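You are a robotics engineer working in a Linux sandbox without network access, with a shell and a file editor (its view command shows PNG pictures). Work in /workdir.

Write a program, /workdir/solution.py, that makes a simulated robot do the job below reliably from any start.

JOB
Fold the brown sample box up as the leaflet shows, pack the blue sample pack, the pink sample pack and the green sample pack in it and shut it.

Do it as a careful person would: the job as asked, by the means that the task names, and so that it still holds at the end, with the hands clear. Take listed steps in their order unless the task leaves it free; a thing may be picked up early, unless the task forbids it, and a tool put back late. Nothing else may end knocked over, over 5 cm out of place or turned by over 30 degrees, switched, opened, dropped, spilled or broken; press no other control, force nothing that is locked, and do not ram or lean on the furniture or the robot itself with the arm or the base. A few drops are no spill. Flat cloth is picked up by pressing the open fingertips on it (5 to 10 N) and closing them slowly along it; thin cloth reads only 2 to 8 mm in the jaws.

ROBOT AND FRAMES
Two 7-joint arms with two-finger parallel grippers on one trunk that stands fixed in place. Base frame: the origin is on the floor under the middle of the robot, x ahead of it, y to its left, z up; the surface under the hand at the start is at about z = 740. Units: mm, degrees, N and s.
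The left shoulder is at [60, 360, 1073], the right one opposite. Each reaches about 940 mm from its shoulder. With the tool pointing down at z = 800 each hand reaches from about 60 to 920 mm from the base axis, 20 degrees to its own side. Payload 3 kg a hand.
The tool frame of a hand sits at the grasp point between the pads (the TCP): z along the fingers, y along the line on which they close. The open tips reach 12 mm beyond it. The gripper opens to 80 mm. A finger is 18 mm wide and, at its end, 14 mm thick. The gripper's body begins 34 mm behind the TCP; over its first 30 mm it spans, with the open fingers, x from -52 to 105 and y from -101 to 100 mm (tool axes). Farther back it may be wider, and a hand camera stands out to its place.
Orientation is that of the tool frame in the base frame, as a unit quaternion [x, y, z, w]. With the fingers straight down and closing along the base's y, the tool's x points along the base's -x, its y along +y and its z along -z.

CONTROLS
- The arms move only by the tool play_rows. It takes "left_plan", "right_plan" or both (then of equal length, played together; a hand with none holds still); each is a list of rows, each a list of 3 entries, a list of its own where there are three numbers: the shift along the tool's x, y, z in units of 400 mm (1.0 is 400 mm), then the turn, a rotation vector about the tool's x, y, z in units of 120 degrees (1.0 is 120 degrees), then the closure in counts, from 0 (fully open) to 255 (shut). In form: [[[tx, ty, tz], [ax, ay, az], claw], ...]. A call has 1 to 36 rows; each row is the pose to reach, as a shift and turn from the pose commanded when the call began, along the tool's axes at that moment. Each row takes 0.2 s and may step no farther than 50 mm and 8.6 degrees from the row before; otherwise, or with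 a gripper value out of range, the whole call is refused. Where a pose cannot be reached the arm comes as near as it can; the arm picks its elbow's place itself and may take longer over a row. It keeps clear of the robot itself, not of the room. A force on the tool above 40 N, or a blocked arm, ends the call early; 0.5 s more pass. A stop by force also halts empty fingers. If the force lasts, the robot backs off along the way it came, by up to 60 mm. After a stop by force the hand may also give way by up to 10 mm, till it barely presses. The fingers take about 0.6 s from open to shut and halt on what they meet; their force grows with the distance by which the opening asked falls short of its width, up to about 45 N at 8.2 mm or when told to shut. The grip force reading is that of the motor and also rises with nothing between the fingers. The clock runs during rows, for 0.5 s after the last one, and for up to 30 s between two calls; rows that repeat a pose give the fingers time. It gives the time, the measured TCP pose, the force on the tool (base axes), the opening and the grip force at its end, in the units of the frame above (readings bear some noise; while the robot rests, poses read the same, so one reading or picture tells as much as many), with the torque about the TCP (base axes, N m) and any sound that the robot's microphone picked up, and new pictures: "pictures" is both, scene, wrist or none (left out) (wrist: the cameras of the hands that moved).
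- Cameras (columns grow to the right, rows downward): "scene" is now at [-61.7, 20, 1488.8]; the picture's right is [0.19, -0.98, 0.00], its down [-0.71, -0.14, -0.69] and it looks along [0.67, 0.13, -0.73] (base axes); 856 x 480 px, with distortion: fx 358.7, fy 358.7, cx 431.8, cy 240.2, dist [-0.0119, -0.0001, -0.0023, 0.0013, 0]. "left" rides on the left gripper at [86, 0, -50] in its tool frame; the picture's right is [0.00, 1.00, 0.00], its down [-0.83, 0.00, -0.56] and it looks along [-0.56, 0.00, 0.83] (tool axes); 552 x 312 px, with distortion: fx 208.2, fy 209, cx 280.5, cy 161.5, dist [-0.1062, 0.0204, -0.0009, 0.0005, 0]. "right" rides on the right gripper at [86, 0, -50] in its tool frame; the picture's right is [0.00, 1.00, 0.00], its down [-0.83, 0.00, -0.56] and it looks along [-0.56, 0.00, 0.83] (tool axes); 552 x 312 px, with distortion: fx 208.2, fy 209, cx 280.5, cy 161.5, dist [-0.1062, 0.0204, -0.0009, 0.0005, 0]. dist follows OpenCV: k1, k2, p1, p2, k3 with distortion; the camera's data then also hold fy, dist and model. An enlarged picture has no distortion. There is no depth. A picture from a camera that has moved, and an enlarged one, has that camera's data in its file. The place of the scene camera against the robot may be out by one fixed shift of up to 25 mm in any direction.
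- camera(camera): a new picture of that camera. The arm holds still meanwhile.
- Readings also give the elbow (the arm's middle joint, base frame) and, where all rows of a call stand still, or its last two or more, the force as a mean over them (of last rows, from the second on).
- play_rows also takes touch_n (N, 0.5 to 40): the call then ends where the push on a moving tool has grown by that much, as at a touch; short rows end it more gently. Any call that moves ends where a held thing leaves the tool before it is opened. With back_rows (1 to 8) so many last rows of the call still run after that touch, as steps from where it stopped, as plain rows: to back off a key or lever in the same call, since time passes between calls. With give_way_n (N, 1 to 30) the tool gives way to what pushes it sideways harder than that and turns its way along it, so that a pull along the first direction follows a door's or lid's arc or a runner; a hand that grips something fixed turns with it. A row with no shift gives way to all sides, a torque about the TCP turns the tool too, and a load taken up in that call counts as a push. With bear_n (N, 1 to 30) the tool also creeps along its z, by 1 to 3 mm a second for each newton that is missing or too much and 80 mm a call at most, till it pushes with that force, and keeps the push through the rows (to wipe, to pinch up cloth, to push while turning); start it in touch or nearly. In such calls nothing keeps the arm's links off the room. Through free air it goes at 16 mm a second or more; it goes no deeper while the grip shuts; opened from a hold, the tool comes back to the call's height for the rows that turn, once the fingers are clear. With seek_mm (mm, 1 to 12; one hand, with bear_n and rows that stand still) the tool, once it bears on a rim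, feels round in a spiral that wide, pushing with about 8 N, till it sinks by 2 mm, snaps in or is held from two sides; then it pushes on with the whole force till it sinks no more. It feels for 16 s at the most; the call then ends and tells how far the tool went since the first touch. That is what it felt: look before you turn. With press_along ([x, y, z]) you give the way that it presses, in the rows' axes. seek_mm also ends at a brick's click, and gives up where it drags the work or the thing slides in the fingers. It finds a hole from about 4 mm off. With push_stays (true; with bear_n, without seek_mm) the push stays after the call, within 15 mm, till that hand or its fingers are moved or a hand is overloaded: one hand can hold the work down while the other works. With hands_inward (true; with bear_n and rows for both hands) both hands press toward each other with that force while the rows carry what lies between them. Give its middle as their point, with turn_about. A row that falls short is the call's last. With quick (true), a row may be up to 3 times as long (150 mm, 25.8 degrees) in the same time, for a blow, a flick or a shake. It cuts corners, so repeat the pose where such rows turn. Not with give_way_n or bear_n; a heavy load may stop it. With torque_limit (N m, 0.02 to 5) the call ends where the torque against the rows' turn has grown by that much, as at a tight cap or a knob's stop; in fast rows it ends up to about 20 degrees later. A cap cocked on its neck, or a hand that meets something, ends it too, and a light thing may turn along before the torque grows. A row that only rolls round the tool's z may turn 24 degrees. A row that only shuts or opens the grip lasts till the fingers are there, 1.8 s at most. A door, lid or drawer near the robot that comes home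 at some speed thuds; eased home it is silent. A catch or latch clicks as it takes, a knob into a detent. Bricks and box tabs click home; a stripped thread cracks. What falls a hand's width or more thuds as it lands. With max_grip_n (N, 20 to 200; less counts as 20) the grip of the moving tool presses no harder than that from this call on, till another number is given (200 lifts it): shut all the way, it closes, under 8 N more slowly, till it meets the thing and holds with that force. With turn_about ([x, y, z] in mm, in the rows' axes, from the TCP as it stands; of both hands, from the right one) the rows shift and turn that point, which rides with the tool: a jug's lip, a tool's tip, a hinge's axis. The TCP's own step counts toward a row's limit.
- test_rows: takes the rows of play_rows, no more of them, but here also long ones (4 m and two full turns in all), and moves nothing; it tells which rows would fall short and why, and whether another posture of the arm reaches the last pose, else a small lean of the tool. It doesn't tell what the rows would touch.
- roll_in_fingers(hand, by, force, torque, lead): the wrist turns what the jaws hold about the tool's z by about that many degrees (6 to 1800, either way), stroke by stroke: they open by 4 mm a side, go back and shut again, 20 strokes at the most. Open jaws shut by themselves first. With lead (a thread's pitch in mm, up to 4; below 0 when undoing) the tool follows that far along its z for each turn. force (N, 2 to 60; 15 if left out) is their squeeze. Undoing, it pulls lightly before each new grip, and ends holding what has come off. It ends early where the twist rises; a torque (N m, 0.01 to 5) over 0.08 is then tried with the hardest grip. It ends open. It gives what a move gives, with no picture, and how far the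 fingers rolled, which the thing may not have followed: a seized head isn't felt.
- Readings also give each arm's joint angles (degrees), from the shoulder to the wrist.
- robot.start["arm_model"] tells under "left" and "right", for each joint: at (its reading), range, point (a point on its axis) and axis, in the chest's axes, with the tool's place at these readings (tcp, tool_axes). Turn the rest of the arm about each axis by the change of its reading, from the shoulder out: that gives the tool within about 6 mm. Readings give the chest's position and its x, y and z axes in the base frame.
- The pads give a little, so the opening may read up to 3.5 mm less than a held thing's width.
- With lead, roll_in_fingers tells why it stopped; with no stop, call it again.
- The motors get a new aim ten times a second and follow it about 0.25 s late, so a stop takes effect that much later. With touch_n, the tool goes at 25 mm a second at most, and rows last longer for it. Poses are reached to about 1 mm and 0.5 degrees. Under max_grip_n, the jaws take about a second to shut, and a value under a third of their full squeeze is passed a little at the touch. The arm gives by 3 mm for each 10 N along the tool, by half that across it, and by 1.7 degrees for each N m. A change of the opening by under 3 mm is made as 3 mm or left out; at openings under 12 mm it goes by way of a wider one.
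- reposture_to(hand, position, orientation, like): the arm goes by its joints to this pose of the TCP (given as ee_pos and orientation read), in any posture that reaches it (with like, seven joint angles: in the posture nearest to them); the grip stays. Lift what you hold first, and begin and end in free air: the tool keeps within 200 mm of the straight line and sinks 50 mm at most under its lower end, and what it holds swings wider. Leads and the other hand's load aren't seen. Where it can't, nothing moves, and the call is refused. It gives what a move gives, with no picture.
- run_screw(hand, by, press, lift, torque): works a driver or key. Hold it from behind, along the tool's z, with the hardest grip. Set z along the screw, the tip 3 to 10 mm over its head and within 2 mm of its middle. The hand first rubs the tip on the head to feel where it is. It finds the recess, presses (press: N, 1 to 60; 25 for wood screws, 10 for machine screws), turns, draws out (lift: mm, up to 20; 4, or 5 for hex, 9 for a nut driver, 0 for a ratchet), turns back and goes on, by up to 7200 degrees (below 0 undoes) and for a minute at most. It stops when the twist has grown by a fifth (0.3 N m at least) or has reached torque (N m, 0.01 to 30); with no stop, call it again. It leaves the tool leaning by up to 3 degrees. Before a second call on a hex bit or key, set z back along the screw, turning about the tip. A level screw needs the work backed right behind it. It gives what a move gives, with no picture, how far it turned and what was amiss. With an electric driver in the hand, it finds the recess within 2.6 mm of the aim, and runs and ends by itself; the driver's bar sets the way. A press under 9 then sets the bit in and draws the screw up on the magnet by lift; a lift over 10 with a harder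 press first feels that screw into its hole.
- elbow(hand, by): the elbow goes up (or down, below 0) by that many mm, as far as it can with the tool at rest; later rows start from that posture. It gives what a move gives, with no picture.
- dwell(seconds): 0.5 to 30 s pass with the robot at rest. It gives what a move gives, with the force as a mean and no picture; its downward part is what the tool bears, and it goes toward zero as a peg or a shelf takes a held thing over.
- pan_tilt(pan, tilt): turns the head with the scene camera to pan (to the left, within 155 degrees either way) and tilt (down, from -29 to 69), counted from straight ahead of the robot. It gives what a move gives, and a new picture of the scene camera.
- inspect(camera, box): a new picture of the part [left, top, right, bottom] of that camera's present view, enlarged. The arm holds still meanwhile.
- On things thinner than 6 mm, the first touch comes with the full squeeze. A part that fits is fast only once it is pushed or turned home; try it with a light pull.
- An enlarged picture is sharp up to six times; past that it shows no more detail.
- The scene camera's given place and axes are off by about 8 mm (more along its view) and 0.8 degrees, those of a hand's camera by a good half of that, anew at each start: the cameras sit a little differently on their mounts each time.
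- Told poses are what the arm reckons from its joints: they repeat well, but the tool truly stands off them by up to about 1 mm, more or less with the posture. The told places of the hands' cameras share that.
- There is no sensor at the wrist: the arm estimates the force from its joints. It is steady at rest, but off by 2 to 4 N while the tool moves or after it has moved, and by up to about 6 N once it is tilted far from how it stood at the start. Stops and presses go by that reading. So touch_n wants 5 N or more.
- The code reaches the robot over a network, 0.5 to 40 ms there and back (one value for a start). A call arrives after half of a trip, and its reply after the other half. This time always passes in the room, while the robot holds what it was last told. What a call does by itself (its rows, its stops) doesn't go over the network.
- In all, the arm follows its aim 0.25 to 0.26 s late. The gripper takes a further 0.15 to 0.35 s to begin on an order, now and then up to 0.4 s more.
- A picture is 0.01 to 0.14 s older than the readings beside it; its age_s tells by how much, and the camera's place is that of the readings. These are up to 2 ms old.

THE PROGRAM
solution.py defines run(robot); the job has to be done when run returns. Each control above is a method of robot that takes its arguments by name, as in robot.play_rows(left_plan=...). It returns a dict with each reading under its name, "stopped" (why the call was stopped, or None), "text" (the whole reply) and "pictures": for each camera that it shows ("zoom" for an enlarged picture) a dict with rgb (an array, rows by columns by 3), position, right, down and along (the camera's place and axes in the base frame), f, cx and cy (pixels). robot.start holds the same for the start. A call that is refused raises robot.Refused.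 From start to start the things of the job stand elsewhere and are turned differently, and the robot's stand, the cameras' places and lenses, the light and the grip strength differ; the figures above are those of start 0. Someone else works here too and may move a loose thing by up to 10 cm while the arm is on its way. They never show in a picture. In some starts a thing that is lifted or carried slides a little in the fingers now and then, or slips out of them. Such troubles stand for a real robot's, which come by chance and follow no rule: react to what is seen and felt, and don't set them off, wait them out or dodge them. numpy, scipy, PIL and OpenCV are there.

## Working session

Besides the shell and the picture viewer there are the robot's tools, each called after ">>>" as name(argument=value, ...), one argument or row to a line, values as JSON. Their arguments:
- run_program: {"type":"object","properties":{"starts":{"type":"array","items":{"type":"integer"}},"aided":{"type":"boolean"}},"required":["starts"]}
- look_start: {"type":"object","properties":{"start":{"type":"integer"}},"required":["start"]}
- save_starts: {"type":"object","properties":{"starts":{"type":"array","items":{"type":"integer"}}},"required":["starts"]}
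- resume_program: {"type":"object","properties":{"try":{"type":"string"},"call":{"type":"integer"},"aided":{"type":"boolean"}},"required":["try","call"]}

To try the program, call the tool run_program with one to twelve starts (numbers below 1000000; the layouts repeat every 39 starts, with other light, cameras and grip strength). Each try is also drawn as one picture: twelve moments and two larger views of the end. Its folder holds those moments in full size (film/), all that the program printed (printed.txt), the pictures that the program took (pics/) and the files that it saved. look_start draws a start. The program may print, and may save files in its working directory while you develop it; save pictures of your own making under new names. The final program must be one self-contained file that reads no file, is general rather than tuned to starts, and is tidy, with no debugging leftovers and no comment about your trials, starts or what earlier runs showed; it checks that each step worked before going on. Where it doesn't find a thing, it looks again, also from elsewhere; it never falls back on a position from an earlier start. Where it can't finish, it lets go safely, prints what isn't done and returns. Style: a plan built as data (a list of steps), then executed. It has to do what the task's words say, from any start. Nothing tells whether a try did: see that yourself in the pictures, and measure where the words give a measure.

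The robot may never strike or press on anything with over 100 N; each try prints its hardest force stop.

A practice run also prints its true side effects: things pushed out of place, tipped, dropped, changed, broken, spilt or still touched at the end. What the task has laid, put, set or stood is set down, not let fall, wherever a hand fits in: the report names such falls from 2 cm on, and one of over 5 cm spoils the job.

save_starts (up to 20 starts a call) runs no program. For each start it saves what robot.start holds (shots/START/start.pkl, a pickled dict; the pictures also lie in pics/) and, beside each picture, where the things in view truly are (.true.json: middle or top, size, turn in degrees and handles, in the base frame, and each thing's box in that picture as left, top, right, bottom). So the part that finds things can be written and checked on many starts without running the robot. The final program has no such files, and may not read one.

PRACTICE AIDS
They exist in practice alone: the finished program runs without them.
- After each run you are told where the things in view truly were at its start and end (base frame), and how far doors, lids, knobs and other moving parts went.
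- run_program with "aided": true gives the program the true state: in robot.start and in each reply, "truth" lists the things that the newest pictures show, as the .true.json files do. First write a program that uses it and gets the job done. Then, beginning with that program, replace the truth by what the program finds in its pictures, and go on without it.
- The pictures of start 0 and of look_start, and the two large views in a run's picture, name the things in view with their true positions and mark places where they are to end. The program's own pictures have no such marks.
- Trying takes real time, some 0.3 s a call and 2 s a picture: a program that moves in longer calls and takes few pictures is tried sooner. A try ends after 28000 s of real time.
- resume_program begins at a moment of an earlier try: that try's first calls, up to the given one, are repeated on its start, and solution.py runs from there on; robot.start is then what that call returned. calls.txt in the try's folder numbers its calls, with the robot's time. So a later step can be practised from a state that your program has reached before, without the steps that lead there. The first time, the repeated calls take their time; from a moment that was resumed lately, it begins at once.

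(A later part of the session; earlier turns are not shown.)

```bash
cd /workdir && cat fin mk mr; wc -l src/*; cat src/a_base.py
```

```text
#!/bin/bash
# clean build
cd /workdir; d=${1:-src}; cat $d/a_base.py $d/b_eyes.py $d/c_job.py > solution.py; python3 -m py_compile solution.py && wc -l solution.py
#!/bin/bash
# usage: ./mk eyesfile 'python settings'
cd /workdir; cat src/a_base.py src/$1.py src/c_job.py src/z_debug.py > solution.py
echo "SAVE=True; VERBOSE=(); FROM=[None]; UNTIL=None; SEED={}; RESUME=None" >> solution.py; echo "$2" >> solution.py; python3 -m py_compile solution.py
#!/usr/bin/env python3
# ./mr 070_start57 386 'shut the lid' [settings] : builds solution.py for a resume at that call (real vision)
import sys,subprocess
exec(open('/workdir/dev/off.py').read())
run,n,step=sys.argv[1],int(sys.argv[2]),sys.argv[3]
R=load(run); cams,b,_=calib(R); d=[d for d in R if d['n']<=n][-1]; h=[l for l in open(f'runs/{run}/log.txt') if l.startswith('edge')][0].split(); b=tbox(d)
S=dict(cams={k:(c.error.round(3).tolist(),c.tint.round(4).tolist()) for k,c in cams.items()},edge=float(h[1]),left=float(h[3]),station=(float(h[5]),float(h[6])),box=(b.x,b.y,b.yaw),angles=tang(d),packs={c:(tpack(d,c).x,tpack(d,c).y,tpack(d,c).yaw) for c in COLOURS})
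subprocess.run(['./mk','b_eyes',f"VERBOSE=('',); RESUME={S!r}; FROM=[{step!r}]\n"+(sys.argv[4] if len(sys.argv)>4 else '')]); print('state of call',d['n'])
  313 src/a_base.py
  544 src/b_eyes.py
   55 src/b_truth.py
  874 src/c_job.py
  124 src/z_debug.py
 1910 total
"""Folds a flat mailer box up, packs three sample packs in it and shuts it.

Lengths are in mm and angles in degrees.  The box frame has its origin on the table under the
middle of the box's floor, y toward the lid and z up.  The box is worked on with the lid to the
robot's right, so that its +x side is the near one.
"""
from collections import namedtuple
from contextlib import suppress
from functools import partial
from itertools import chain

import cv2
import numpy as np
from scipy.optimize import least_squares
from scipy.spatial.transform import Rotation

TABLE = 740.0                 # height of the table top
CARD = 2.7                    # thickness of the card
PACK = (104.0, 40.0, 18.0)
COLOURS = ('blue', 'pink', 'green')

# The blank, as distances from the middle of the floor or between creases.
SIDE_X, END_Y, EAR_Y, WING_X = 91.5, 81.6, 78.2, 87.0
WALL, WALL_TOP, INNER_WALL, LID, FLAP, WING = 48.1, 6.8, 47.2, 153.0, 39.4, 39.5

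# The hands.
HANDS = ('left', 'right')
TIP, FINGER, HALF_PAD = 11.7, 14.0, 9.0   # tip beyond the TCP, its thickness and half its width
SHOULDER = {'left': (60.0, 360.0), 'right': (60.0, -360.0)}
UPRIGHT_REACH = (320, 775)    # from the shoulder, for a hand that points straight down at the table
GRIP_HEIGHT = 7.5             # of the fingertips over the underside of a gripped pack
RIGHT_OF_ROBOT = (0, -1)
REST_JOINTS = [-115.6, 49.4, 96.0, 144.3, -59.5, 61.2, -67.3]   # elbow out, clear of the view


class Trouble(Exception):
    """A step could not go on as planned."""


# ---------------------------------------------------------------------------------- geometry

def vec(*values):
    return np.array(values, float)


def unit(v):
    return np.asarray(v, float) / np.linalg.norm(v)


def heading(angle):
    return vec(np.cos(np.radians(angle)), np.sin(np.radians(angle)))


def wrap(angle, period=360):
    return (angle + period / 2) % period - period / 2


def turn(axis, angle):
    return Rotation.from_rotvec(unit(axis) * np.radians(angle)).as_matrix()


def angle_between(a, b):
    return np.degrees(Rotation.from_matrix(a.T @ b).magnitude())


def axes(z, x):
    """The orientation with this z axis and its x axis as near to x as can be."""
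    z = unit(z)
    x = unit(x - z * np.dot(x, z))
    return np.column_stack([x, np.cross(z, x), z])


def sweep(first, last, step):
    """Evenly spaced values from first to last, at most step apart."""
    return np.linspace(first, last, int(np.ceil(abs(last - first) / step)) + 1)


def clearance(a, b):
    """The distance, seen from above, between the hulls of two sets of points; below 0 where they overlap."""
    return ((b[:, :2] @ BEARINGS).min(0) - (a[:, :2] @ BEARINGS).max(0)).max()


BEARINGS = heading(np.arange(0, 360, 0.5))
UP = vec(0, 0, 1)
DOWNWARD = axes(-UP, vec(-1, 0, 0))


class Pose(namedtuple('Pose', 'p R gap')):
    """Place and orientation of a TCP, and the opening of its jaws."""

    def moved(self, shift):
        return self._replace(p=self.p + shift)

    def raised(self, height):
        return self.moved(UP * height)

    def opened(self, gap):
        return self._replace(gap=gap)


class Frame:
    """A place on the table and a turn about the vertical."""

    def __init__(self, x, y, yaw):
        self.x, self.y, self.yaw = x, y, yaw
        self.origin, self.R = vec(x, y, TABLE), turn(UP, yaw)

    def to_base(self, points):
        return self.origin + np.asarray(points, float) @ self.R.T

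    def to_local(self, points):
        return (np.asarray(points, float) - self.origin) @ self.R

    def tool(self, tip, z, x, gap=0):
        """The pose with the middle of the fingertips at tip; all given in this frame."""
        return Pose(self.to_base(tip - unit(z) * TIP), self.R @ axes(z, x), gap)

    def toward(self, other, share):
        return Frame(*(vec(self.x, self.y) * (1 - share) + vec(other.x, other.y) * share),
                     self.yaw + wrap(other.yaw - self.yaw) * share)

    def distance(self, other):
        return np.linalg.norm(self.origin - other.origin)

    def near(self, other, distance, angle):
        return self.distance(other) < distance and abs(wrap(self.yaw - other.yaw)) < angle


# -------------------------------------------------------------------------------------- arms

def other(hand):
    return 'right' if hand == 'left' else 'left'


def rest_pose(hand, gap):
    side = 1 if hand == 'left' else -1
    return Pose(vec(470, 500 * side, 930), turn(UP, -90 * side) @ DOWNWARD, gap)


def yaw_and_tilt(R, hand):
    """Splits an orientation into a turn within this wrist's range and a tilt vector."""
    axis = np.cross(-UP, R[:, 2])
    size = np.linalg.norm(axis)
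    tilt = axis * np.arctan2(size, -R[2, 2]) / max(size, 1e-9)
    x = Rotation.from_rotvec(-tilt).apply(R[:, 0])
    middle = -60 if hand == 'left' else 60
    return middle + wrap(np.degrees(np.arctan2(-x[1], -x[0])) - middle), tilt


def between(a, b, share):
    rotvec = Rotation.from_matrix(a.R.T @ b.R).as_rotvec()
    return Pose(a.p + (b.p - a.p) * share, a.R @ Rotation.from_rotvec(rotvec * share).as_matrix(), b.gap)


def row(start, pose):
    rotvec = Rotation.from_matrix(start.R.T @ pose.R).as_rotvec()
    return [(start.R.T @ (pose.p - start.p) / 400).tolist(), (np.degrees(rotvec) / 120).tolist(),
            int(round(255 * (1 - np.clip(pose.gap, 0, 80) / 80)))]


class Arms:
    """Moves the hands through poses given in the base frame."""

    def __init__(self, robot):
        self.robot, self.readings, self.clicks = robot, dict(robot.start), 0
        self.aim = {hand: self.measured(hand) for hand in HANDS}
        self.aim_is_exact = dict.fromkeys(HANDS, False)
        self.holder = 'right'     # the hand that steadies the work

    def call(self, control, **arguments):
        try:
            reply = getattr(self.robot, control)(**arguments)
        except self.robot.Refused as refusal:
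            raise Trouble(f'{control} was refused: {refusal}')
        self.readings.update(reply)
        self.clicks += sum(line.count('click') for line in reply['text'].split('\n') if 'heard' in line)
        return reply

    def measured(self, hand):
        R = Rotation.from_quat(self.readings[hand + '_orientation']).as_matrix()
        return Pose(vec(*self.readings[hand + '_ee_pos']), R, self.width(hand))

    def width(self, hand):
        return self.readings[hand + '_grip_width']

    def holds_pack(self, hand):
        return self.width(hand) > 30 and self.aim[hand].gap == 0

    def force(self, hand):
        return vec(*self.readings[hand + '_wrist_force'])

    def wait(self, seconds):
        self.call('dwell', seconds=seconds)

    def move(self, paths, step=45.0, **options):
        """Runs each hand along its list of poses, in rows of at most step mm."""
        rows, last = [], self.aim
        for poses in zip(*paths.values()):
            goal = dict(zip(paths, poses))
            count = max(max(np.linalg.norm(goal[h].p - last[h].p) / step,
                            angle_between(last[h].R, goal[h].R) / 8, 1) for h in goal)
            shares = np.linspace(0, 1, int(np.ceil(count)) + 1)[1:]
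            rows += [{h: between(last[h], goal[h], share) for h in goal} for share in shares]
            last = goal
        while rows:
            count = 1
            while count < min(36, len(rows)) and all(
                    angle_between(self.aim[h].R, rows[count][h].R) < 115 for h in paths):
                count += 1
            batch, rows = rows[:count], rows[count:]
            plans = {h + '_plan': [row(self.aim[h], r[h]) for r in batch] for h in paths}
            carrying = any(map(self.holds_pack, paths))
            reply = self.call('play_rows', **plans, **options)
            self.aim = {**self.aim, **batch[-1]}
            short = [line for line in reply['text'].split('\n') if 'out of reach' in line]
            if short or 'bear_n' in options:
                self.aim_is_exact.update(dict.fromkeys(paths, False))
            why = reply['stopped'] or (short[0] if short and not all(map(self.arrived, paths)) else None)
            if why:
                for hand in HANDS if 'limit' in why else paths:
                    self.aim[hand] = self.measured(hand).opened(self.aim[hand].gap)
                    self.aim_is_exact[hand] = False
                if carrying or 'held thing left' not in why:
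                    raise Trouble(why)
                self.move({h: [batch[-1][h]] for h in paths}, step=min(step, 10), **options)

    def given(self, hand):
        """How far the hand stands off its aim."""
        return self.measured(hand).p - self.aim[hand].p

    def arrived(self, hand):
        return np.linalg.norm(self.given(hand)) < 3 and angle_between(self.measured(hand).R, self.aim[hand].R) < 2

    def go(self, hand, *poses, **options):
        self.move({hand: poses}, **options)

    def grip(self, hand, gap, **options):
        self.go(hand, self.aim[hand].opened(gap), **options)

    def feel(self, hand, goal, force):
        """Goes straight toward goal; tells whether it touched something on the way."""
        start = self.aim[hand]
        try:
            self.go(hand, goal, step=5, touch_n=force)
        except Trouble as trouble:
            if 'as much as was asked' not in str(trouble):
                raise
            way = unit(goal.p - start.p)
            self.aim[hand] = goal._replace(p=start.p + way * (way @ (self.aim[hand].p - start.p)))
            return True
        return False

    def bear(self, hand, force, free):
        """Presses down with this force; free is the force read before the touch."""
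        for _ in range(4):
            missing = force - (self.force(hand) - free)[2]
            if abs(missing) < 1.5:
                break
            self.go(hand, self.aim[hand].raised(-np.clip(missing / 2.6, -6, 6)), step=2)

    def crossing(self, hand, goal, z, count):
        """Poses at the height z on the straight way to goal, turning within the wrist's range."""
        start = self.aim[hand]
        (yaw0, tilt0), (yaw1, tilt1) = yaw_and_tilt(start.R, hand), yaw_and_tilt(goal.R, hand)
        a, b = vec(*start.p[:2], z), vec(*goal.p[:2], z)
        poses = [start._replace(p=a)]
        for k in np.linspace(0, 1, count + 1)[1:]:
            tilt = Rotation.from_rotvec(tilt0 + (tilt1 - tilt0) * k).as_matrix()
            poses.append(Pose(a + (b - a) * k, tilt @ turn(UP, yaw0 + (yaw1 - yaw0) * k) @ DOWNWARD, goal.gap))
        return poses

    def travel(self, goals, height=110):
        """Rises to at least this height over the table, crosses over and comes down at the goals."""
        turns = [abs(yaw_and_tilt(goal.R, h)[0] - yaw_and_tilt(self.aim[h].R, h)[0]) for h, goal in goals.items()]
        count = int(max(turns) // 30) + 1
        self.move({h: self.crossing(h, goal, max(TABLE + height, self.aim[h].p[2], goal.p[2]), count) + [goal]
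                   for h, goal in goals.items()})

    def settle(self, hand):
        """Goes to the rest pose by the joints, which also makes the aim exact again."""
        pose = rest_pose(hand, self.aim[hand].gap)
        self.call('reposture_to', hand=hand, position=pose.p.tolist(), like=REST_JOINTS,
                  orientation=Rotation.from_matrix(pose.R).as_quat().tolist())
        self.aim[hand], self.aim_is_exact[hand] = pose, True

    def away(self, hands):
        return [hand for hand in hands if np.linalg.norm(self.aim[hand].p - rest_pose(hand, 0).p) > 1]

    def park(self, *hands):
        hands = hands or HANDS
        if self.away(hands):
            self.travel({hand: rest_pose(hand, self.aim[hand].gap) for hand in self.away(hands)})
        for hand in hands:
            bent = np.abs(np.subtract(self.readings[hand + '_joint angles'], REST_JOINTS)).max()
            if bent > 8 or not self.aim_is_exact[hand] or not self.arrived(hand):
                self.settle(hand)

    def let_go(self):
        """Sets down what is held, draws the hands back along their fingers (the steadying one last) and parks them."""
        for hand in self.away((other(self.holder), self.holder)):
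            with suppress(Trouble):
                if self.holds_pack(hand):
                    self.feel(hand, self.aim[hand].raised(TABLE - self.aim[hand].p[2]), 7)
                    self.grip(hand, self.width(hand) + 6, max_grip_n=200)
                elif 1.5 < self.width(hand) < 30:
                    self.grip(hand, min(self.width(hand) + 30, 42))
                self.go(hand, self.aim[hand].moved(-self.aim[hand].R[:, 2] * 60), step=15)
        for height in (230, 160):
            for hand in sorted(self.away(HANDS), key=lambda h: -self.aim[h].p[2]):
                with suppress(Trouble):
                    self.travel({hand: rest_pose(hand, self.aim[hand].gap)}, height)
        for hand in HANDS:
            self.settle(hand)
```

```bash
cd /workdir && sed -n 1,440p src/c_job.py
```

```text
# ------------------------------------------------------------------- reach, and poses at a pack

def reach(hand, point):
    return np.linalg.norm(point[:2] - SHOULDER[hand])


def within_reach(hand, pose):
    """Goes by the wrist, which stands about 205 mm behind the TCP."""
    return reach(hand, pose.p - pose.R[:, 2] * 205) < 770


def in_upright_reach(point, margin=0):
    return UPRIGHT_REACH[0] + margin < reach('left', point) < UPRIGHT_REACH[1] - margin


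def footprint(frame, length=PACK[0], width=PACK[1]):
    return frame.to_base([(a * length / 2, b * width / 2, 0) for a in (-1, 1) for b in (-1, 1)])


def jaws_round(pack):
    """The footprint of jaws that stand open 8 mm to either side of the pack."""
    return footprint(pack, 2 * HALF_PAD, PACK[1] + 2 * (8 + FINGER))


def grasp(pack, gap):
    camera = 1 if abs(wrap(pack.yaw - 80)) < 90 else -1
    return pack.tool(vec(0, 0, pack.underside + GRIP_HEIGHT), -UP, vec(camera, 0, 0), gap)


# ------------------------------------------------------------------------- poses at the box

def pressing(box, spot, camera, lean=(0, 0), angle=0, height=CARD):
    """Shut fingers standing on the card at spot, the hand leaning toward lean by angle."""
    c, s = heading(angle)
    R = axes(-UP * c - vec(*lean, 0) * s, vec(*camera, 0))
    corners = np.array([R @ vec(a * HALF_PAD, b * FINGER, TIP) for a in (-1, 1) for b in (-1, 1)])
    lowest = corners[corners[:, 2] < corners[:, 2].min() + 0.5].mean(0)
    return Pose(box.to_base(vec(*spot, height) - lowest), box.R @ R, 0)


def across(box, point, lean, gap, camera, x=0):
    """Jaws that close in the box's y-z plane, their tips round point (y, z), leaning to the lid's end."""
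    c, s = heading(lean)
    return box.tool(vec(x, *point), vec(0, -s, -c), vec(camera, 0, 0), gap)


def poking(box, point, lean, camera, corner):
    """Shut fingers with one long edge of their tips (corner: 1 front, -1 back) at point (y, z)."""
    c, s = heading(lean)
    front = vec(0, -c, s)
    return box.tool(vec(0, *point) - front * corner * HALF_PAD, vec(0, -s, -c), front * camera)


def on_lid(wall, lid, along, out=CARD / 2):
    """(y, z) on the lid's outer face, for these angles of the back wall and the lid."""
    return (vec(END_Y, CARD / 2) + WALL * heading(wall) + along * heading(wall + lid)
            + out * heading(wall + lid - 90))


def on_flap(lid, flap, along, out=CARD / 2):
    return on_lid(90, lid, LID, 0) + along * heading(90 + lid + flap) + out * heading(lid + flap)


def on_inner_wall(wall, roll, along):
    """(y, z) on the inner wall's outer face, its two upper creases being bent by roll each."""
    reach = (WALL * heading(wall) + WALL_TOP * heading(wall + roll) + along * heading(wall + 2 * roll)
             + CARD / 2 * heading(wall + 2 * roll - 90))
    return vec(-END_Y - reach[0], CARD / 2 + reach[1])


# A panel that is swung up by the lifter while the other hand holds the card down at spot, leaning
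# away by slant.  The lifter cants toward side so that one corner of its tips leads, and leans
# outward as the panel rises (lean: angles of the panel, leans at them).
Crease = namedtuple('Crease', 'lifter hinge outward length side cant lean spot away slant')
NEAR_LEAN, FAR_LEAN = ((40, 90), (0, 20)), ((70, 130), (0, 12))
LEFTWARD, RIGHTWARD = (0, -1), (0, 1)
CREASES = {
    'near wing': Crease('left', (WING_X, 210), (1, 0), WING, LEFTWARD, 12, NEAR_LEAN, (-45, 272), RIGHTWARD, 16),
    'far wing': Crease('right', (-WING_X, 252), (-1, 0), WING, RIGHTWARD, 12, FAR_LEAN, (40, 210), LEFTWARD, 16),
    'flap': Crease('right', (0, END_Y + WALL + LID), (0, 1), FLAP, (1, 0), 10, ((40, 90), (0, 15)),
                   (0, 180), LEFTWARD, 12),
    'front wall': Crease('left', (0, -END_Y), (0, -1), WALL + WALL_TOP + INNER_WALL, (1, 0), 12, NEAR_LEAN,
                         (0, 35), RIGHTWARD, 0),
}


def panel(side, name):
    return ('near ' if side > 0 else 'far ') + name


def facing_side(box):
    return 1 if box.R[0, 0] < 0 else -1


def side_crease(box, side):
    """How a side wall is raised where the blank lies, with each hand keeping to its own side."""
    facing, outward = side == facing_side(box), box.R[:, 0] * side
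    lifter = 'left' if outward[1] > (-0.05 if facing else 0.05) else 'right'
    left = np.sign(box.R[1, 1])
    own = left if lifter == 'left' else -left
    shift = left * np.clip(reach('left', box.origin) - 700, 0, 35)
    spot = (-35 * side, shift - 20 * own)
    slant = np.clip((reach(other(lifter), box.to_base((*spot, 0))) - 735) / 2.8, 16, 30)
    return Crease(lifter, (side * SIDE_X, shift + 20 * own), (side, 0), WALL, (0, own), 12,
                  NEAR_LEAN if facing else FAR_LEAN, spot, (0, -own), slant)


def holding(box, crease, wall=0):
    """A spot on the lid rises with the angle of the back wall."""
    camera = np.negative(crease.outward) if crease.slant else (-1, 0)
    rise = (crease.spot[1] - END_Y) * (heading(wall) - heading(0))
    return pressing(box, crease.spot, camera, crease.away, crease.slant).moved(box.R @ vec(0, *rise))


class Swing:
    """Poses of a fingertip's corner in the plane in which a panel swings about its crease."""

    def __init__(self, box, crease):
        self.box, self.crease = box, crease
        self.hinge, self.out = vec(*crease.hinge, CARD / 2), vec(*crease.outward, 0)

    def at(self, point, lean=0):
        R = axes(-UP, self.out)
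        side = np.sign(R[:, 1] @ vec(*self.crease.side, 0))
        R = turn(np.cross(UP, self.out), lean) @ R @ turn(UP, side * 20) @ turn((1, 0, 0), side * self.crease.cant)
        corner = self.hinge + self.out * point[0] + UP * point[1]
        return Pose(self.box.to_base(corner - R @ vec(-HALF_PAD, side * FINGER, TIP)), self.box.R @ R, 0)

    def under(self, angle, short=0):
        """The point of the panel's outer face that lies short of its free edge by so much."""
        return (self.crease.length - short) * heading(angle) + CARD / 2 * heading(angle - 90)

    def pressed(self, arms):
        """How far the panel holds the lifter back from its aim; a mm is about 2.5 N."""
        return arms.given(self.crease.lifter) @ self.box.R @ self.out

    def pushing(self, angle, bite):
        lean, depth = np.interp(angle, *self.crease.lean), 13
        if angle > 90 - lean:
            return self.at(self.under(angle, depth) + bite * heading(angle + 90), lean)
        point = self.under(angle) - vec(bite, 0) - depth * heading(90 - lean)
        return self.at((point[0], max(point[1], 1.5)), lean)


# ---------------------------------------------------------------------------------- the job

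class Job:
    def __init__(self, robot):
        self.arms = Arms(robot)
        self.eyes = Eyes(self.arms)
        self.station = self.berth = None       # where the box is folded, and where it is packed
        self.trouble = ''                      # what went wrong in the last attempt
        self.wall_seated = False               # a pinch of the front wall draws its tabs up a little

    # ---- common moves

    def look_round(self):
        for hand in HANDS:
            self.arms.settle(hand)
        self.eyes.survey()
        self.choose_station()

    def withdraw(self):
        with suppress(Trouble):
            self.arms.let_go()

    def approach(self, goals, height=110):
        """Brings the hands to the box and makes sure that it still is where it was seen."""
        self.arms.travel(goals, height)
        if not self.eyes.box_in_place():
            raise Trouble('the box has been moved')

    def hold_down(self, hand, pose, force):
        free, self.arms.holder = self.arms.force(hand), hand
        self.arms.go(hand, pose.raised(-force / 3), step=4)
        self.arms.bear(hand, force, free)

    # ---- making room

    def choose_station(self):
        """Within easy reach, with room for the hands behind the box and for the packs to its left."""
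        edge, y, (xs, ys) = self.eyes.edge, min(-40, self.eyes.left - 345), self.eyes.obstacles.T
        behind = xs[(ys > y - 330) & (ys < y + 80)].min(initial=MAP_X.max())
        self.station = Frame(np.clip(min(570, behind - 255), edge + 80, edge + 190), y, 180)
        self.berth = Frame(max(self.station.x, edge + 115), y, 180)

    def blank_route(self):
        """Places of the blank on its way; one that lies the wrong way round swings over the front edge."""
        box, route = self.eyes.box, []
        if abs(wrap(box.yaw - 180)) > 75:
            yaws = sweep(wrap(box.yaw), 180, 90)
            route = [Frame(self.eyes.edge + 125, min(box.y, -200), yaw) for yaw in yaws]
        return route + [self.station]

    def work_zone(self):
        outline = [(s * x, y, 0) for s in (-1, 1) for x, y in ((140, -137), (90, -184), (140, 265), (80, 322))]
        stops = [self.eyes.box] + self.blank_route()
        points = [a.toward(b, k).to_base(outline) for a, b in zip(stops, stops[1:]) for k in np.linspace(0, 1, 6)]
        points.append(self.station.to_base([(40, -205, 0), (-40, -205, 0), (155, -145, 0), (-155, -145, 0)]))
        return np.concatenate(points)

    def packs_in_the_way(self, margin=8):
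        zone = self.work_zone()
        return [c for c, pack in self.eyes.packs.items() if clearance(footprint(pack), zone) < margin]

    def free_spot(self, colour):
        """The nearest place for this pack outside the work zone where all packs can still be gripped."""
        def cost(spot):
            """A pack that lies out of reach needs room to be dragged in."""
            crowding = sum(max(0, 230 - spot.distance(pack)) for pack in others if not in_upright_reach(pack.origin))
            return spot.distance(eyes.packs[colour]) + 80 * (spot.yaw == 0) + 3 * crowding

        eyes, zone = self.eyes, self.work_zone()
        others = [pack for c, pack in eyes.packs.items() if c != colour]
        spots = [Pack(x, y, yaw) for yaw in (0, 90) for x in np.arange(eyes.edge + 45, eyes.edge + 350, 15)
                 for y in np.arange(self.station.y + 170, eyes.left - 40, 12)]
        for spot in sorted(spots, key=cost):
            if (in_upright_reach(spot.origin, 25) and clearance(footprint(spot), zone) > 14
                    and all(clearance(a(spot), b(pack)) > 6 for pack in others
                            for a, b in ((footprint, footprint), (jaws_round, footprint), (footprint, jaws_round)))):
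                return spot
        raise Trouble(f'there is no free place for the {colour} pack')

    def lay_aside(self, colour):
        spot = self.free_spot(colour)
        self.pick(colour)
        self.put(colour, spot)

    def clear_packs(self):
        self.lay_aside(min(self.packs_in_the_way(), key=lambda c: reach('left', self.eyes.packs[c].origin)))

    def first_side_in_reach(self):
        box = self.eyes.box
        crease = side_crease(box, facing_side(box))
        return ('out of reach' not in self.trouble
                and within_reach(other(crease.lifter), holding(box, crease))
                and within_reach(crease.lifter, Swing(box, crease).at((crease.length, 0)))
                and within_reach(crease.lifter, Swing(box, crease).pushing(142, 2)))

    def drag_blank(self):
        """Shut fingers press lightly on the flat blank and take it along, though not all the way."""
        arms, box = self.arms, self.eyes.box
        way = vec(max(self.station.x, self.eyes.edge + 150), self.station.y, TABLE) - box.origin
        way *= min(105 / np.linalg.norm(way), 1.5)
        start = pressing(Frame(*(box.origin - way / 4)[:2], 0), (0, 0), RIGHT_OF_ROBOT)
        self.approach({'right': start.raised(8)})
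        self.hold_down('right', start, 5)
        arms.go('right', arms.aim['right'].moved(way), step=3, bear_n=5)
        arms.go('right', start.moved(way).raised(25), step=8)

    def slide_box(self, route):
        """Takes the box by a raised side wall and slides it along the route."""
        def pinch(place, gap):
            wall = vec(side * heading(angle)[0], 0, heading(angle)[1])
            return place.tool(vec(side * SIDE_X, 0, CARD / 2) + wall * 26, -wall, vec(0, camera, 0), gap)

        arms, place = self.arms, self.eyes.box
        side = max((1, -1), key=lambda s: self.eyes.angles[panel(s, 'side')] + 10 * s)
        angle, camera = self.eyes.angles[panel(side, 'side')], 0
        for goal in route:
            best = np.sign(place.toward(goal, 0.5).R[:2, 1] @ RIGHT_OF_ROBOT)
            if best != camera:
                if camera:
                    arms.grip('right', 30)
                    arms.go('right', arms.aim['right'].raised(40))
                come = arms.travel if camera else self.approach
                camera = best
                come({'right': pinch(place, 30).raised(40)}, 80)
                arms.go('right', pinch(place, 30), step=15)
                arms.grip('right', 0)
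            arms.go('right', *[pinch(place.toward(goal, s), 0).raised(1) for s in np.linspace(0, 1, 15)[1:]], step=15)
            place = goal
        arms.grip('right', 30)
        arms.go('right', arms.aim['right'].raised(50))

    # ---- folding

    def holder_arc(self, crease):
        """The way on which the holder lays the raised lid on the table; the tray tips up meanwhile."""
        return [holding(self.eyes.box, crease, wall).raised(6) for wall in sweep(54, 0, 6)]

    def close_in(self, crease, pose):
        """Brings the holder just over its spot, and the lifter to pose."""
        holder = self.arms.holder = other(crease.lifter)
        if crease.spot[1] > END_Y:
            arc = self.holder_arc(crease)
            self.approach({holder: arc[0]})
            self.arms.go(holder, *arc, step=15)
            self.arms.travel({crease.lifter: pose})
        else:
            self.approach({holder: holding(self.eyes.box, crease).raised(6), crease.lifter: pose})

    def raise_edge(self, swing, top, attempt):
        """Holds the card down, presses a fingertip's corner against the panel's cut edge and lifts it."""
        def felt_level(point, height):
            """How much higher than thought a surface lies that the fingertip has come to rest on."""
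            return arms.measured(lifter).p[2] - swing.at((point, height - CARD / 2)).p[2]

        arms, crease = self.arms, swing.crease
        lifter, holder, hold, start = crease.lifter, other(crease.lifter), holding(swing.box, crease), crease.length + 6
        overhang = self.eyes.edge - swing.box.to_base(swing.hinge + swing.out * crease.length)[0]
        self.close_in(crease, swing.at((start, 4)))
        free = arms.force(holder)
        if abs(overhang) < 18:
            # By the table's edge the fingertip has to pass just over the table: it feels the card's height.
            spot = crease.length - 34
            arms.go(lifter, *[swing.at(point) for point in ((start, 18), (spot, 18), (spot, 4))], step=20)
            arms.go(lifter, swing.at((spot, -0.5)), step=3)
            swing.hinge[2] += felt_level(spot, CARD)
            arms.go(lifter, *[swing.at(point) for point in ((spot, 18), (start, 18), (start, 4))], step=20)
        low = -CARD / 2 + (-1.5 if overhang >= 18 else 0.5 if overhang > -18 else -2)
        arms.move({holder: [hold.raised(-7)], lifter: [swing.at((start, low))]}, step=3)
        arms.bear(holder, 23, free)
        if overhang <= -18:
            # On the table it slides along just touching.
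            swing.hinge[2] += felt_level(start, 0)
            arms.go(lifter, *[swing.at((start - way, -CARD / 2 - 0.7)) for way in (0, 2, 4, 6)])
            low = -CARD / 2 - 0.7 - np.clip(felt_level(start, 0) - 0.3, 0, 1.5)
        for bite in range(4, 15, 2):
            arms.go(lifter, swing.at((crease.length - bite, low)), step=2)
            if swing.pressed(arms) > 3.6:
                break
        if swing.pressed(arms) < 2:
            raise Trouble('the fingertip has missed the edge')
        swing.hinge += swing.out * (swing.pressed(arms) + 0.7 - bite)
        # Until the crease gives way, too light a press slips and too hard a one rides over the edge.
        # The arm is stiffer when it pulls toward the robot.
        press = (4.8 if (swing.box.R @ swing.out)[0] > 0.5 else 6.8) + (0, 0, 1, -1)[attempt % 4]
        arms.go(lifter, *[swing.at(swing.under(a, np.interp(a, (18, 33), (press, 7)))
                                   + vec(0, low + CARD / 2 + min(a / 3, 2))) for a in sweep(3, top, 3)])

    def crease(self, name, top, dwell, attempt):
        """Bends a panel over to the angle top, from where it springs back part of the way."""
        arms, box, angle = self.arms, self.eyes.box, self.eyes.angles[name]
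        crease = CREASES.get(name) or side_crease(box, 1 if name == 'near side' else -1)
        lifter, holder, swing, hold = crease.lifter, other(crease.lifter), Swing(box, crease), holding(box, crease)
        first = max(15, angle - 12)
        if angle < 18:
            self.raise_edge(swing, 60, attempt)
            if swing.pressed(arms) < 1.2:
                raise Trouble('the fingertip has slipped off the edge')
            height = swing.under(first)[1]
            arms.go(lifter, swing.at(swing.under(45) + vec(10, 4)), swing.at((crease.length + 8, height)),
                    swing.at((crease.length + 5, 1.5)), step=10)
        else:
            self.close_in(crease, swing.pushing(first, -6))
            self.hold_down(holder, hold, 22)
        arms.go(lifter, *[swing.pushing(a, np.interp(a, (60, 120), (6, 2))) for a in sweep(first, top, 5)])
        arms.wait(dwell)
        back = [swing.pushing(a, 0) for a in np.linspace(top, top * 0.5, 6)]
        arms.go(lifter, *back, back[-1].raised(50))
        if crease.spot[1] > END_Y:
            arms.go(lifter, arms.aim[lifter].moved(box.R @ vec(*np.negative(crease.away), 1) * 80))
            arms.park(lifter)
            arms.go(holder, *self.holder_arc(crease)[::-1], step=15)
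        else:
            arms.go(holder, hold.raised(70))

    def fold_ears(self, end, enough):
        """Pinches each ear of the front (end -1) or back (1) and rolls it in about its crease."""
        def pinch(side, angle, gap, up=0):
            c, s = heading(self.eyes.angles[panel(side, 'side')] + 3)
            wall, inward = vec(side * c, 0, s), vec(-side * s, 0, c)
            ear = vec(0, end, 0) * heading(angle)[0] + inward * heading(angle)[1]
            return box.tool(vec(side * SIDE_X, end * EAR_Y, CARD / 2) + wall * (26 + up) + ear * 30, -wall, ear, gap)

        arms, box, hand = self.arms, self.eyes.box, 'left' if end < 0 else 'right'
        hold = pressing(box, (0, 190 if end < 0 else -160), (0, -end), (0, -end), 10)
        ears = {side: self.eyes.angles[panel(side, 'front ear' if end < 0 else 'back ear')] for side in (-1, 1)}
        for k, side in enumerate(side for side in ears if ears[side] < enough):
            start = ears[side]
            if k == 0:
                self.approach({other(hand): hold.raised(6), hand: pinch(side, start, 30, 35)})
                self.hold_down(other(hand), hold, 20)
                arms.go(hand, pinch(side, start, 30), step=15)
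            else:
                arms.travel({hand: pinch(side, start, 30)}, 90)
            arms.grip(hand, 0)
            arms.go(hand, *[pinch(side, a, 0) for a in sweep(start, 142, 7.9)[1:]])
            arms.wait(4)
            arms.go(hand, *[pinch(side, a, 0) for a in sweep(142, 90, 7.9)[1:]])
            arms.go(hand, *[pinch(side, 90, 20)] * 3, pinch(side, 90, 20, 50))
        arms.go(other(hand), hold.raised(70))

    def press_back_ears(self, enough):
        """Pushes the back ears further in, so that they stay clear of the back wall."""
        def push(side, angle, off=0):
            c, s = heading(angle)
            point = (vec(side * SIDE_X, EAR_Y) + 40 * vec(-side * s, c) + (CARD / 2 + off) * vec(side * c, s)
                     + vec(-side * FINGER, HALF_PAD))
            return box.tool(vec(*point, 25), -UP, vec(0, 1, 0))

        arms, box = self.arms, self.eyes.box
        hold = pressing(box, (0, -55), (0, -1), (0, -1), 10)
        ears = {side: self.eyes.angles[panel(side, 'back ear')] for side in (-1, 1)}
        for k, side in enumerate(side for side in ears if ears[side] < enough):
            start = push(side, ears[side], 10)
            if k == 0:
                self.approach({'left': hold.raised(6), 'right': start.raised(35)})
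                self.hold_down('left', hold, 20)
            arms.travel({'right': start}, 80)
            arms.go('right', *[push(side, a) for a in sweep(ears[side], 163, 5)])
            arms.go('right', *[push(side, a) for a in sweep(160, 70, 10)])
        arms.move({'left': [hold.raised(80)], 'right': [arms.aim['right'].raised(60)]})

    def lift_front_wall(self, attempt):
        arms, box = self.arms, self.eyes.box
        self.raise_edge(Swing(box, CREASES['front wall']), 66, attempt)
        arms.go('left', arms.aim['left'].moved(box.R @ vec(0, -75, 5)), step=15)
        arms.go('right', arms.aim['right'].raised(85))

    def roll_front_wall(self):
        """The leading finger raises the front wall and rolls the inner wall over; the palm seats its tabs."""
        def jaws(point, lean, gap, share=0):
            """Point lies at the leading (share 1) or trailing (-1) pad, or between them."""
            return across(box, point - share * gap / 2 * heading(lean), -lean, gap, 1, x=-45)

        def leading_back(point, lean):
            return jaws(point - FINGER * heading(lean), lean, 44, 1)

        def side_grip(gap, down=0):
            c, s = heading(87)
            wall = vec(c, 0, s)
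            return box.tool(vec(SIDE_X, 50, CARD / 2) + wall * (24 - down),
                            -wall * heading(15)[0] - vec(0, heading(15)[1], 0), vec(0, 1, 0), gap)

        arms, box, angles = self.arms, self.eyes.box, self.eyes.angles
        start, rolled = min(angles['front wall'], 60), angles['wall top'] + angles['inner wall']
        over_the_top = [jaws(on_inner_wall(91, roll, 36), 20, 44, 1) for roll in (38, 43, 47)]
        if rolled < 22:
            path = [leading_back(on_inner_wall(start, 0, INNER_WALL) - vec(14, 12), 0)]
            path += [leading_back(on_inner_wall(a, 0, INNER_WALL) - vec(0, 12), 0) for a in sweep(start, 60, 10)]
            course = [(68, 3, 5), (78, 5, 10), (91, 7, 20)] + [(92, roll, 20) for roll in (12, 17, 22, 27, 33)]
            path += [leading_back(on_inner_wall(wall, roll, 37 + roll / 5), lean) for wall, roll, lean in course]
            path += over_the_top
        elif rolled < 75:
            course = np.linspace((start - 14, rolled / 2, 22), (92, 33, 42), 9)
            path = [leading_back(on_inner_wall(*point), 20) for point in course] + over_the_top
```

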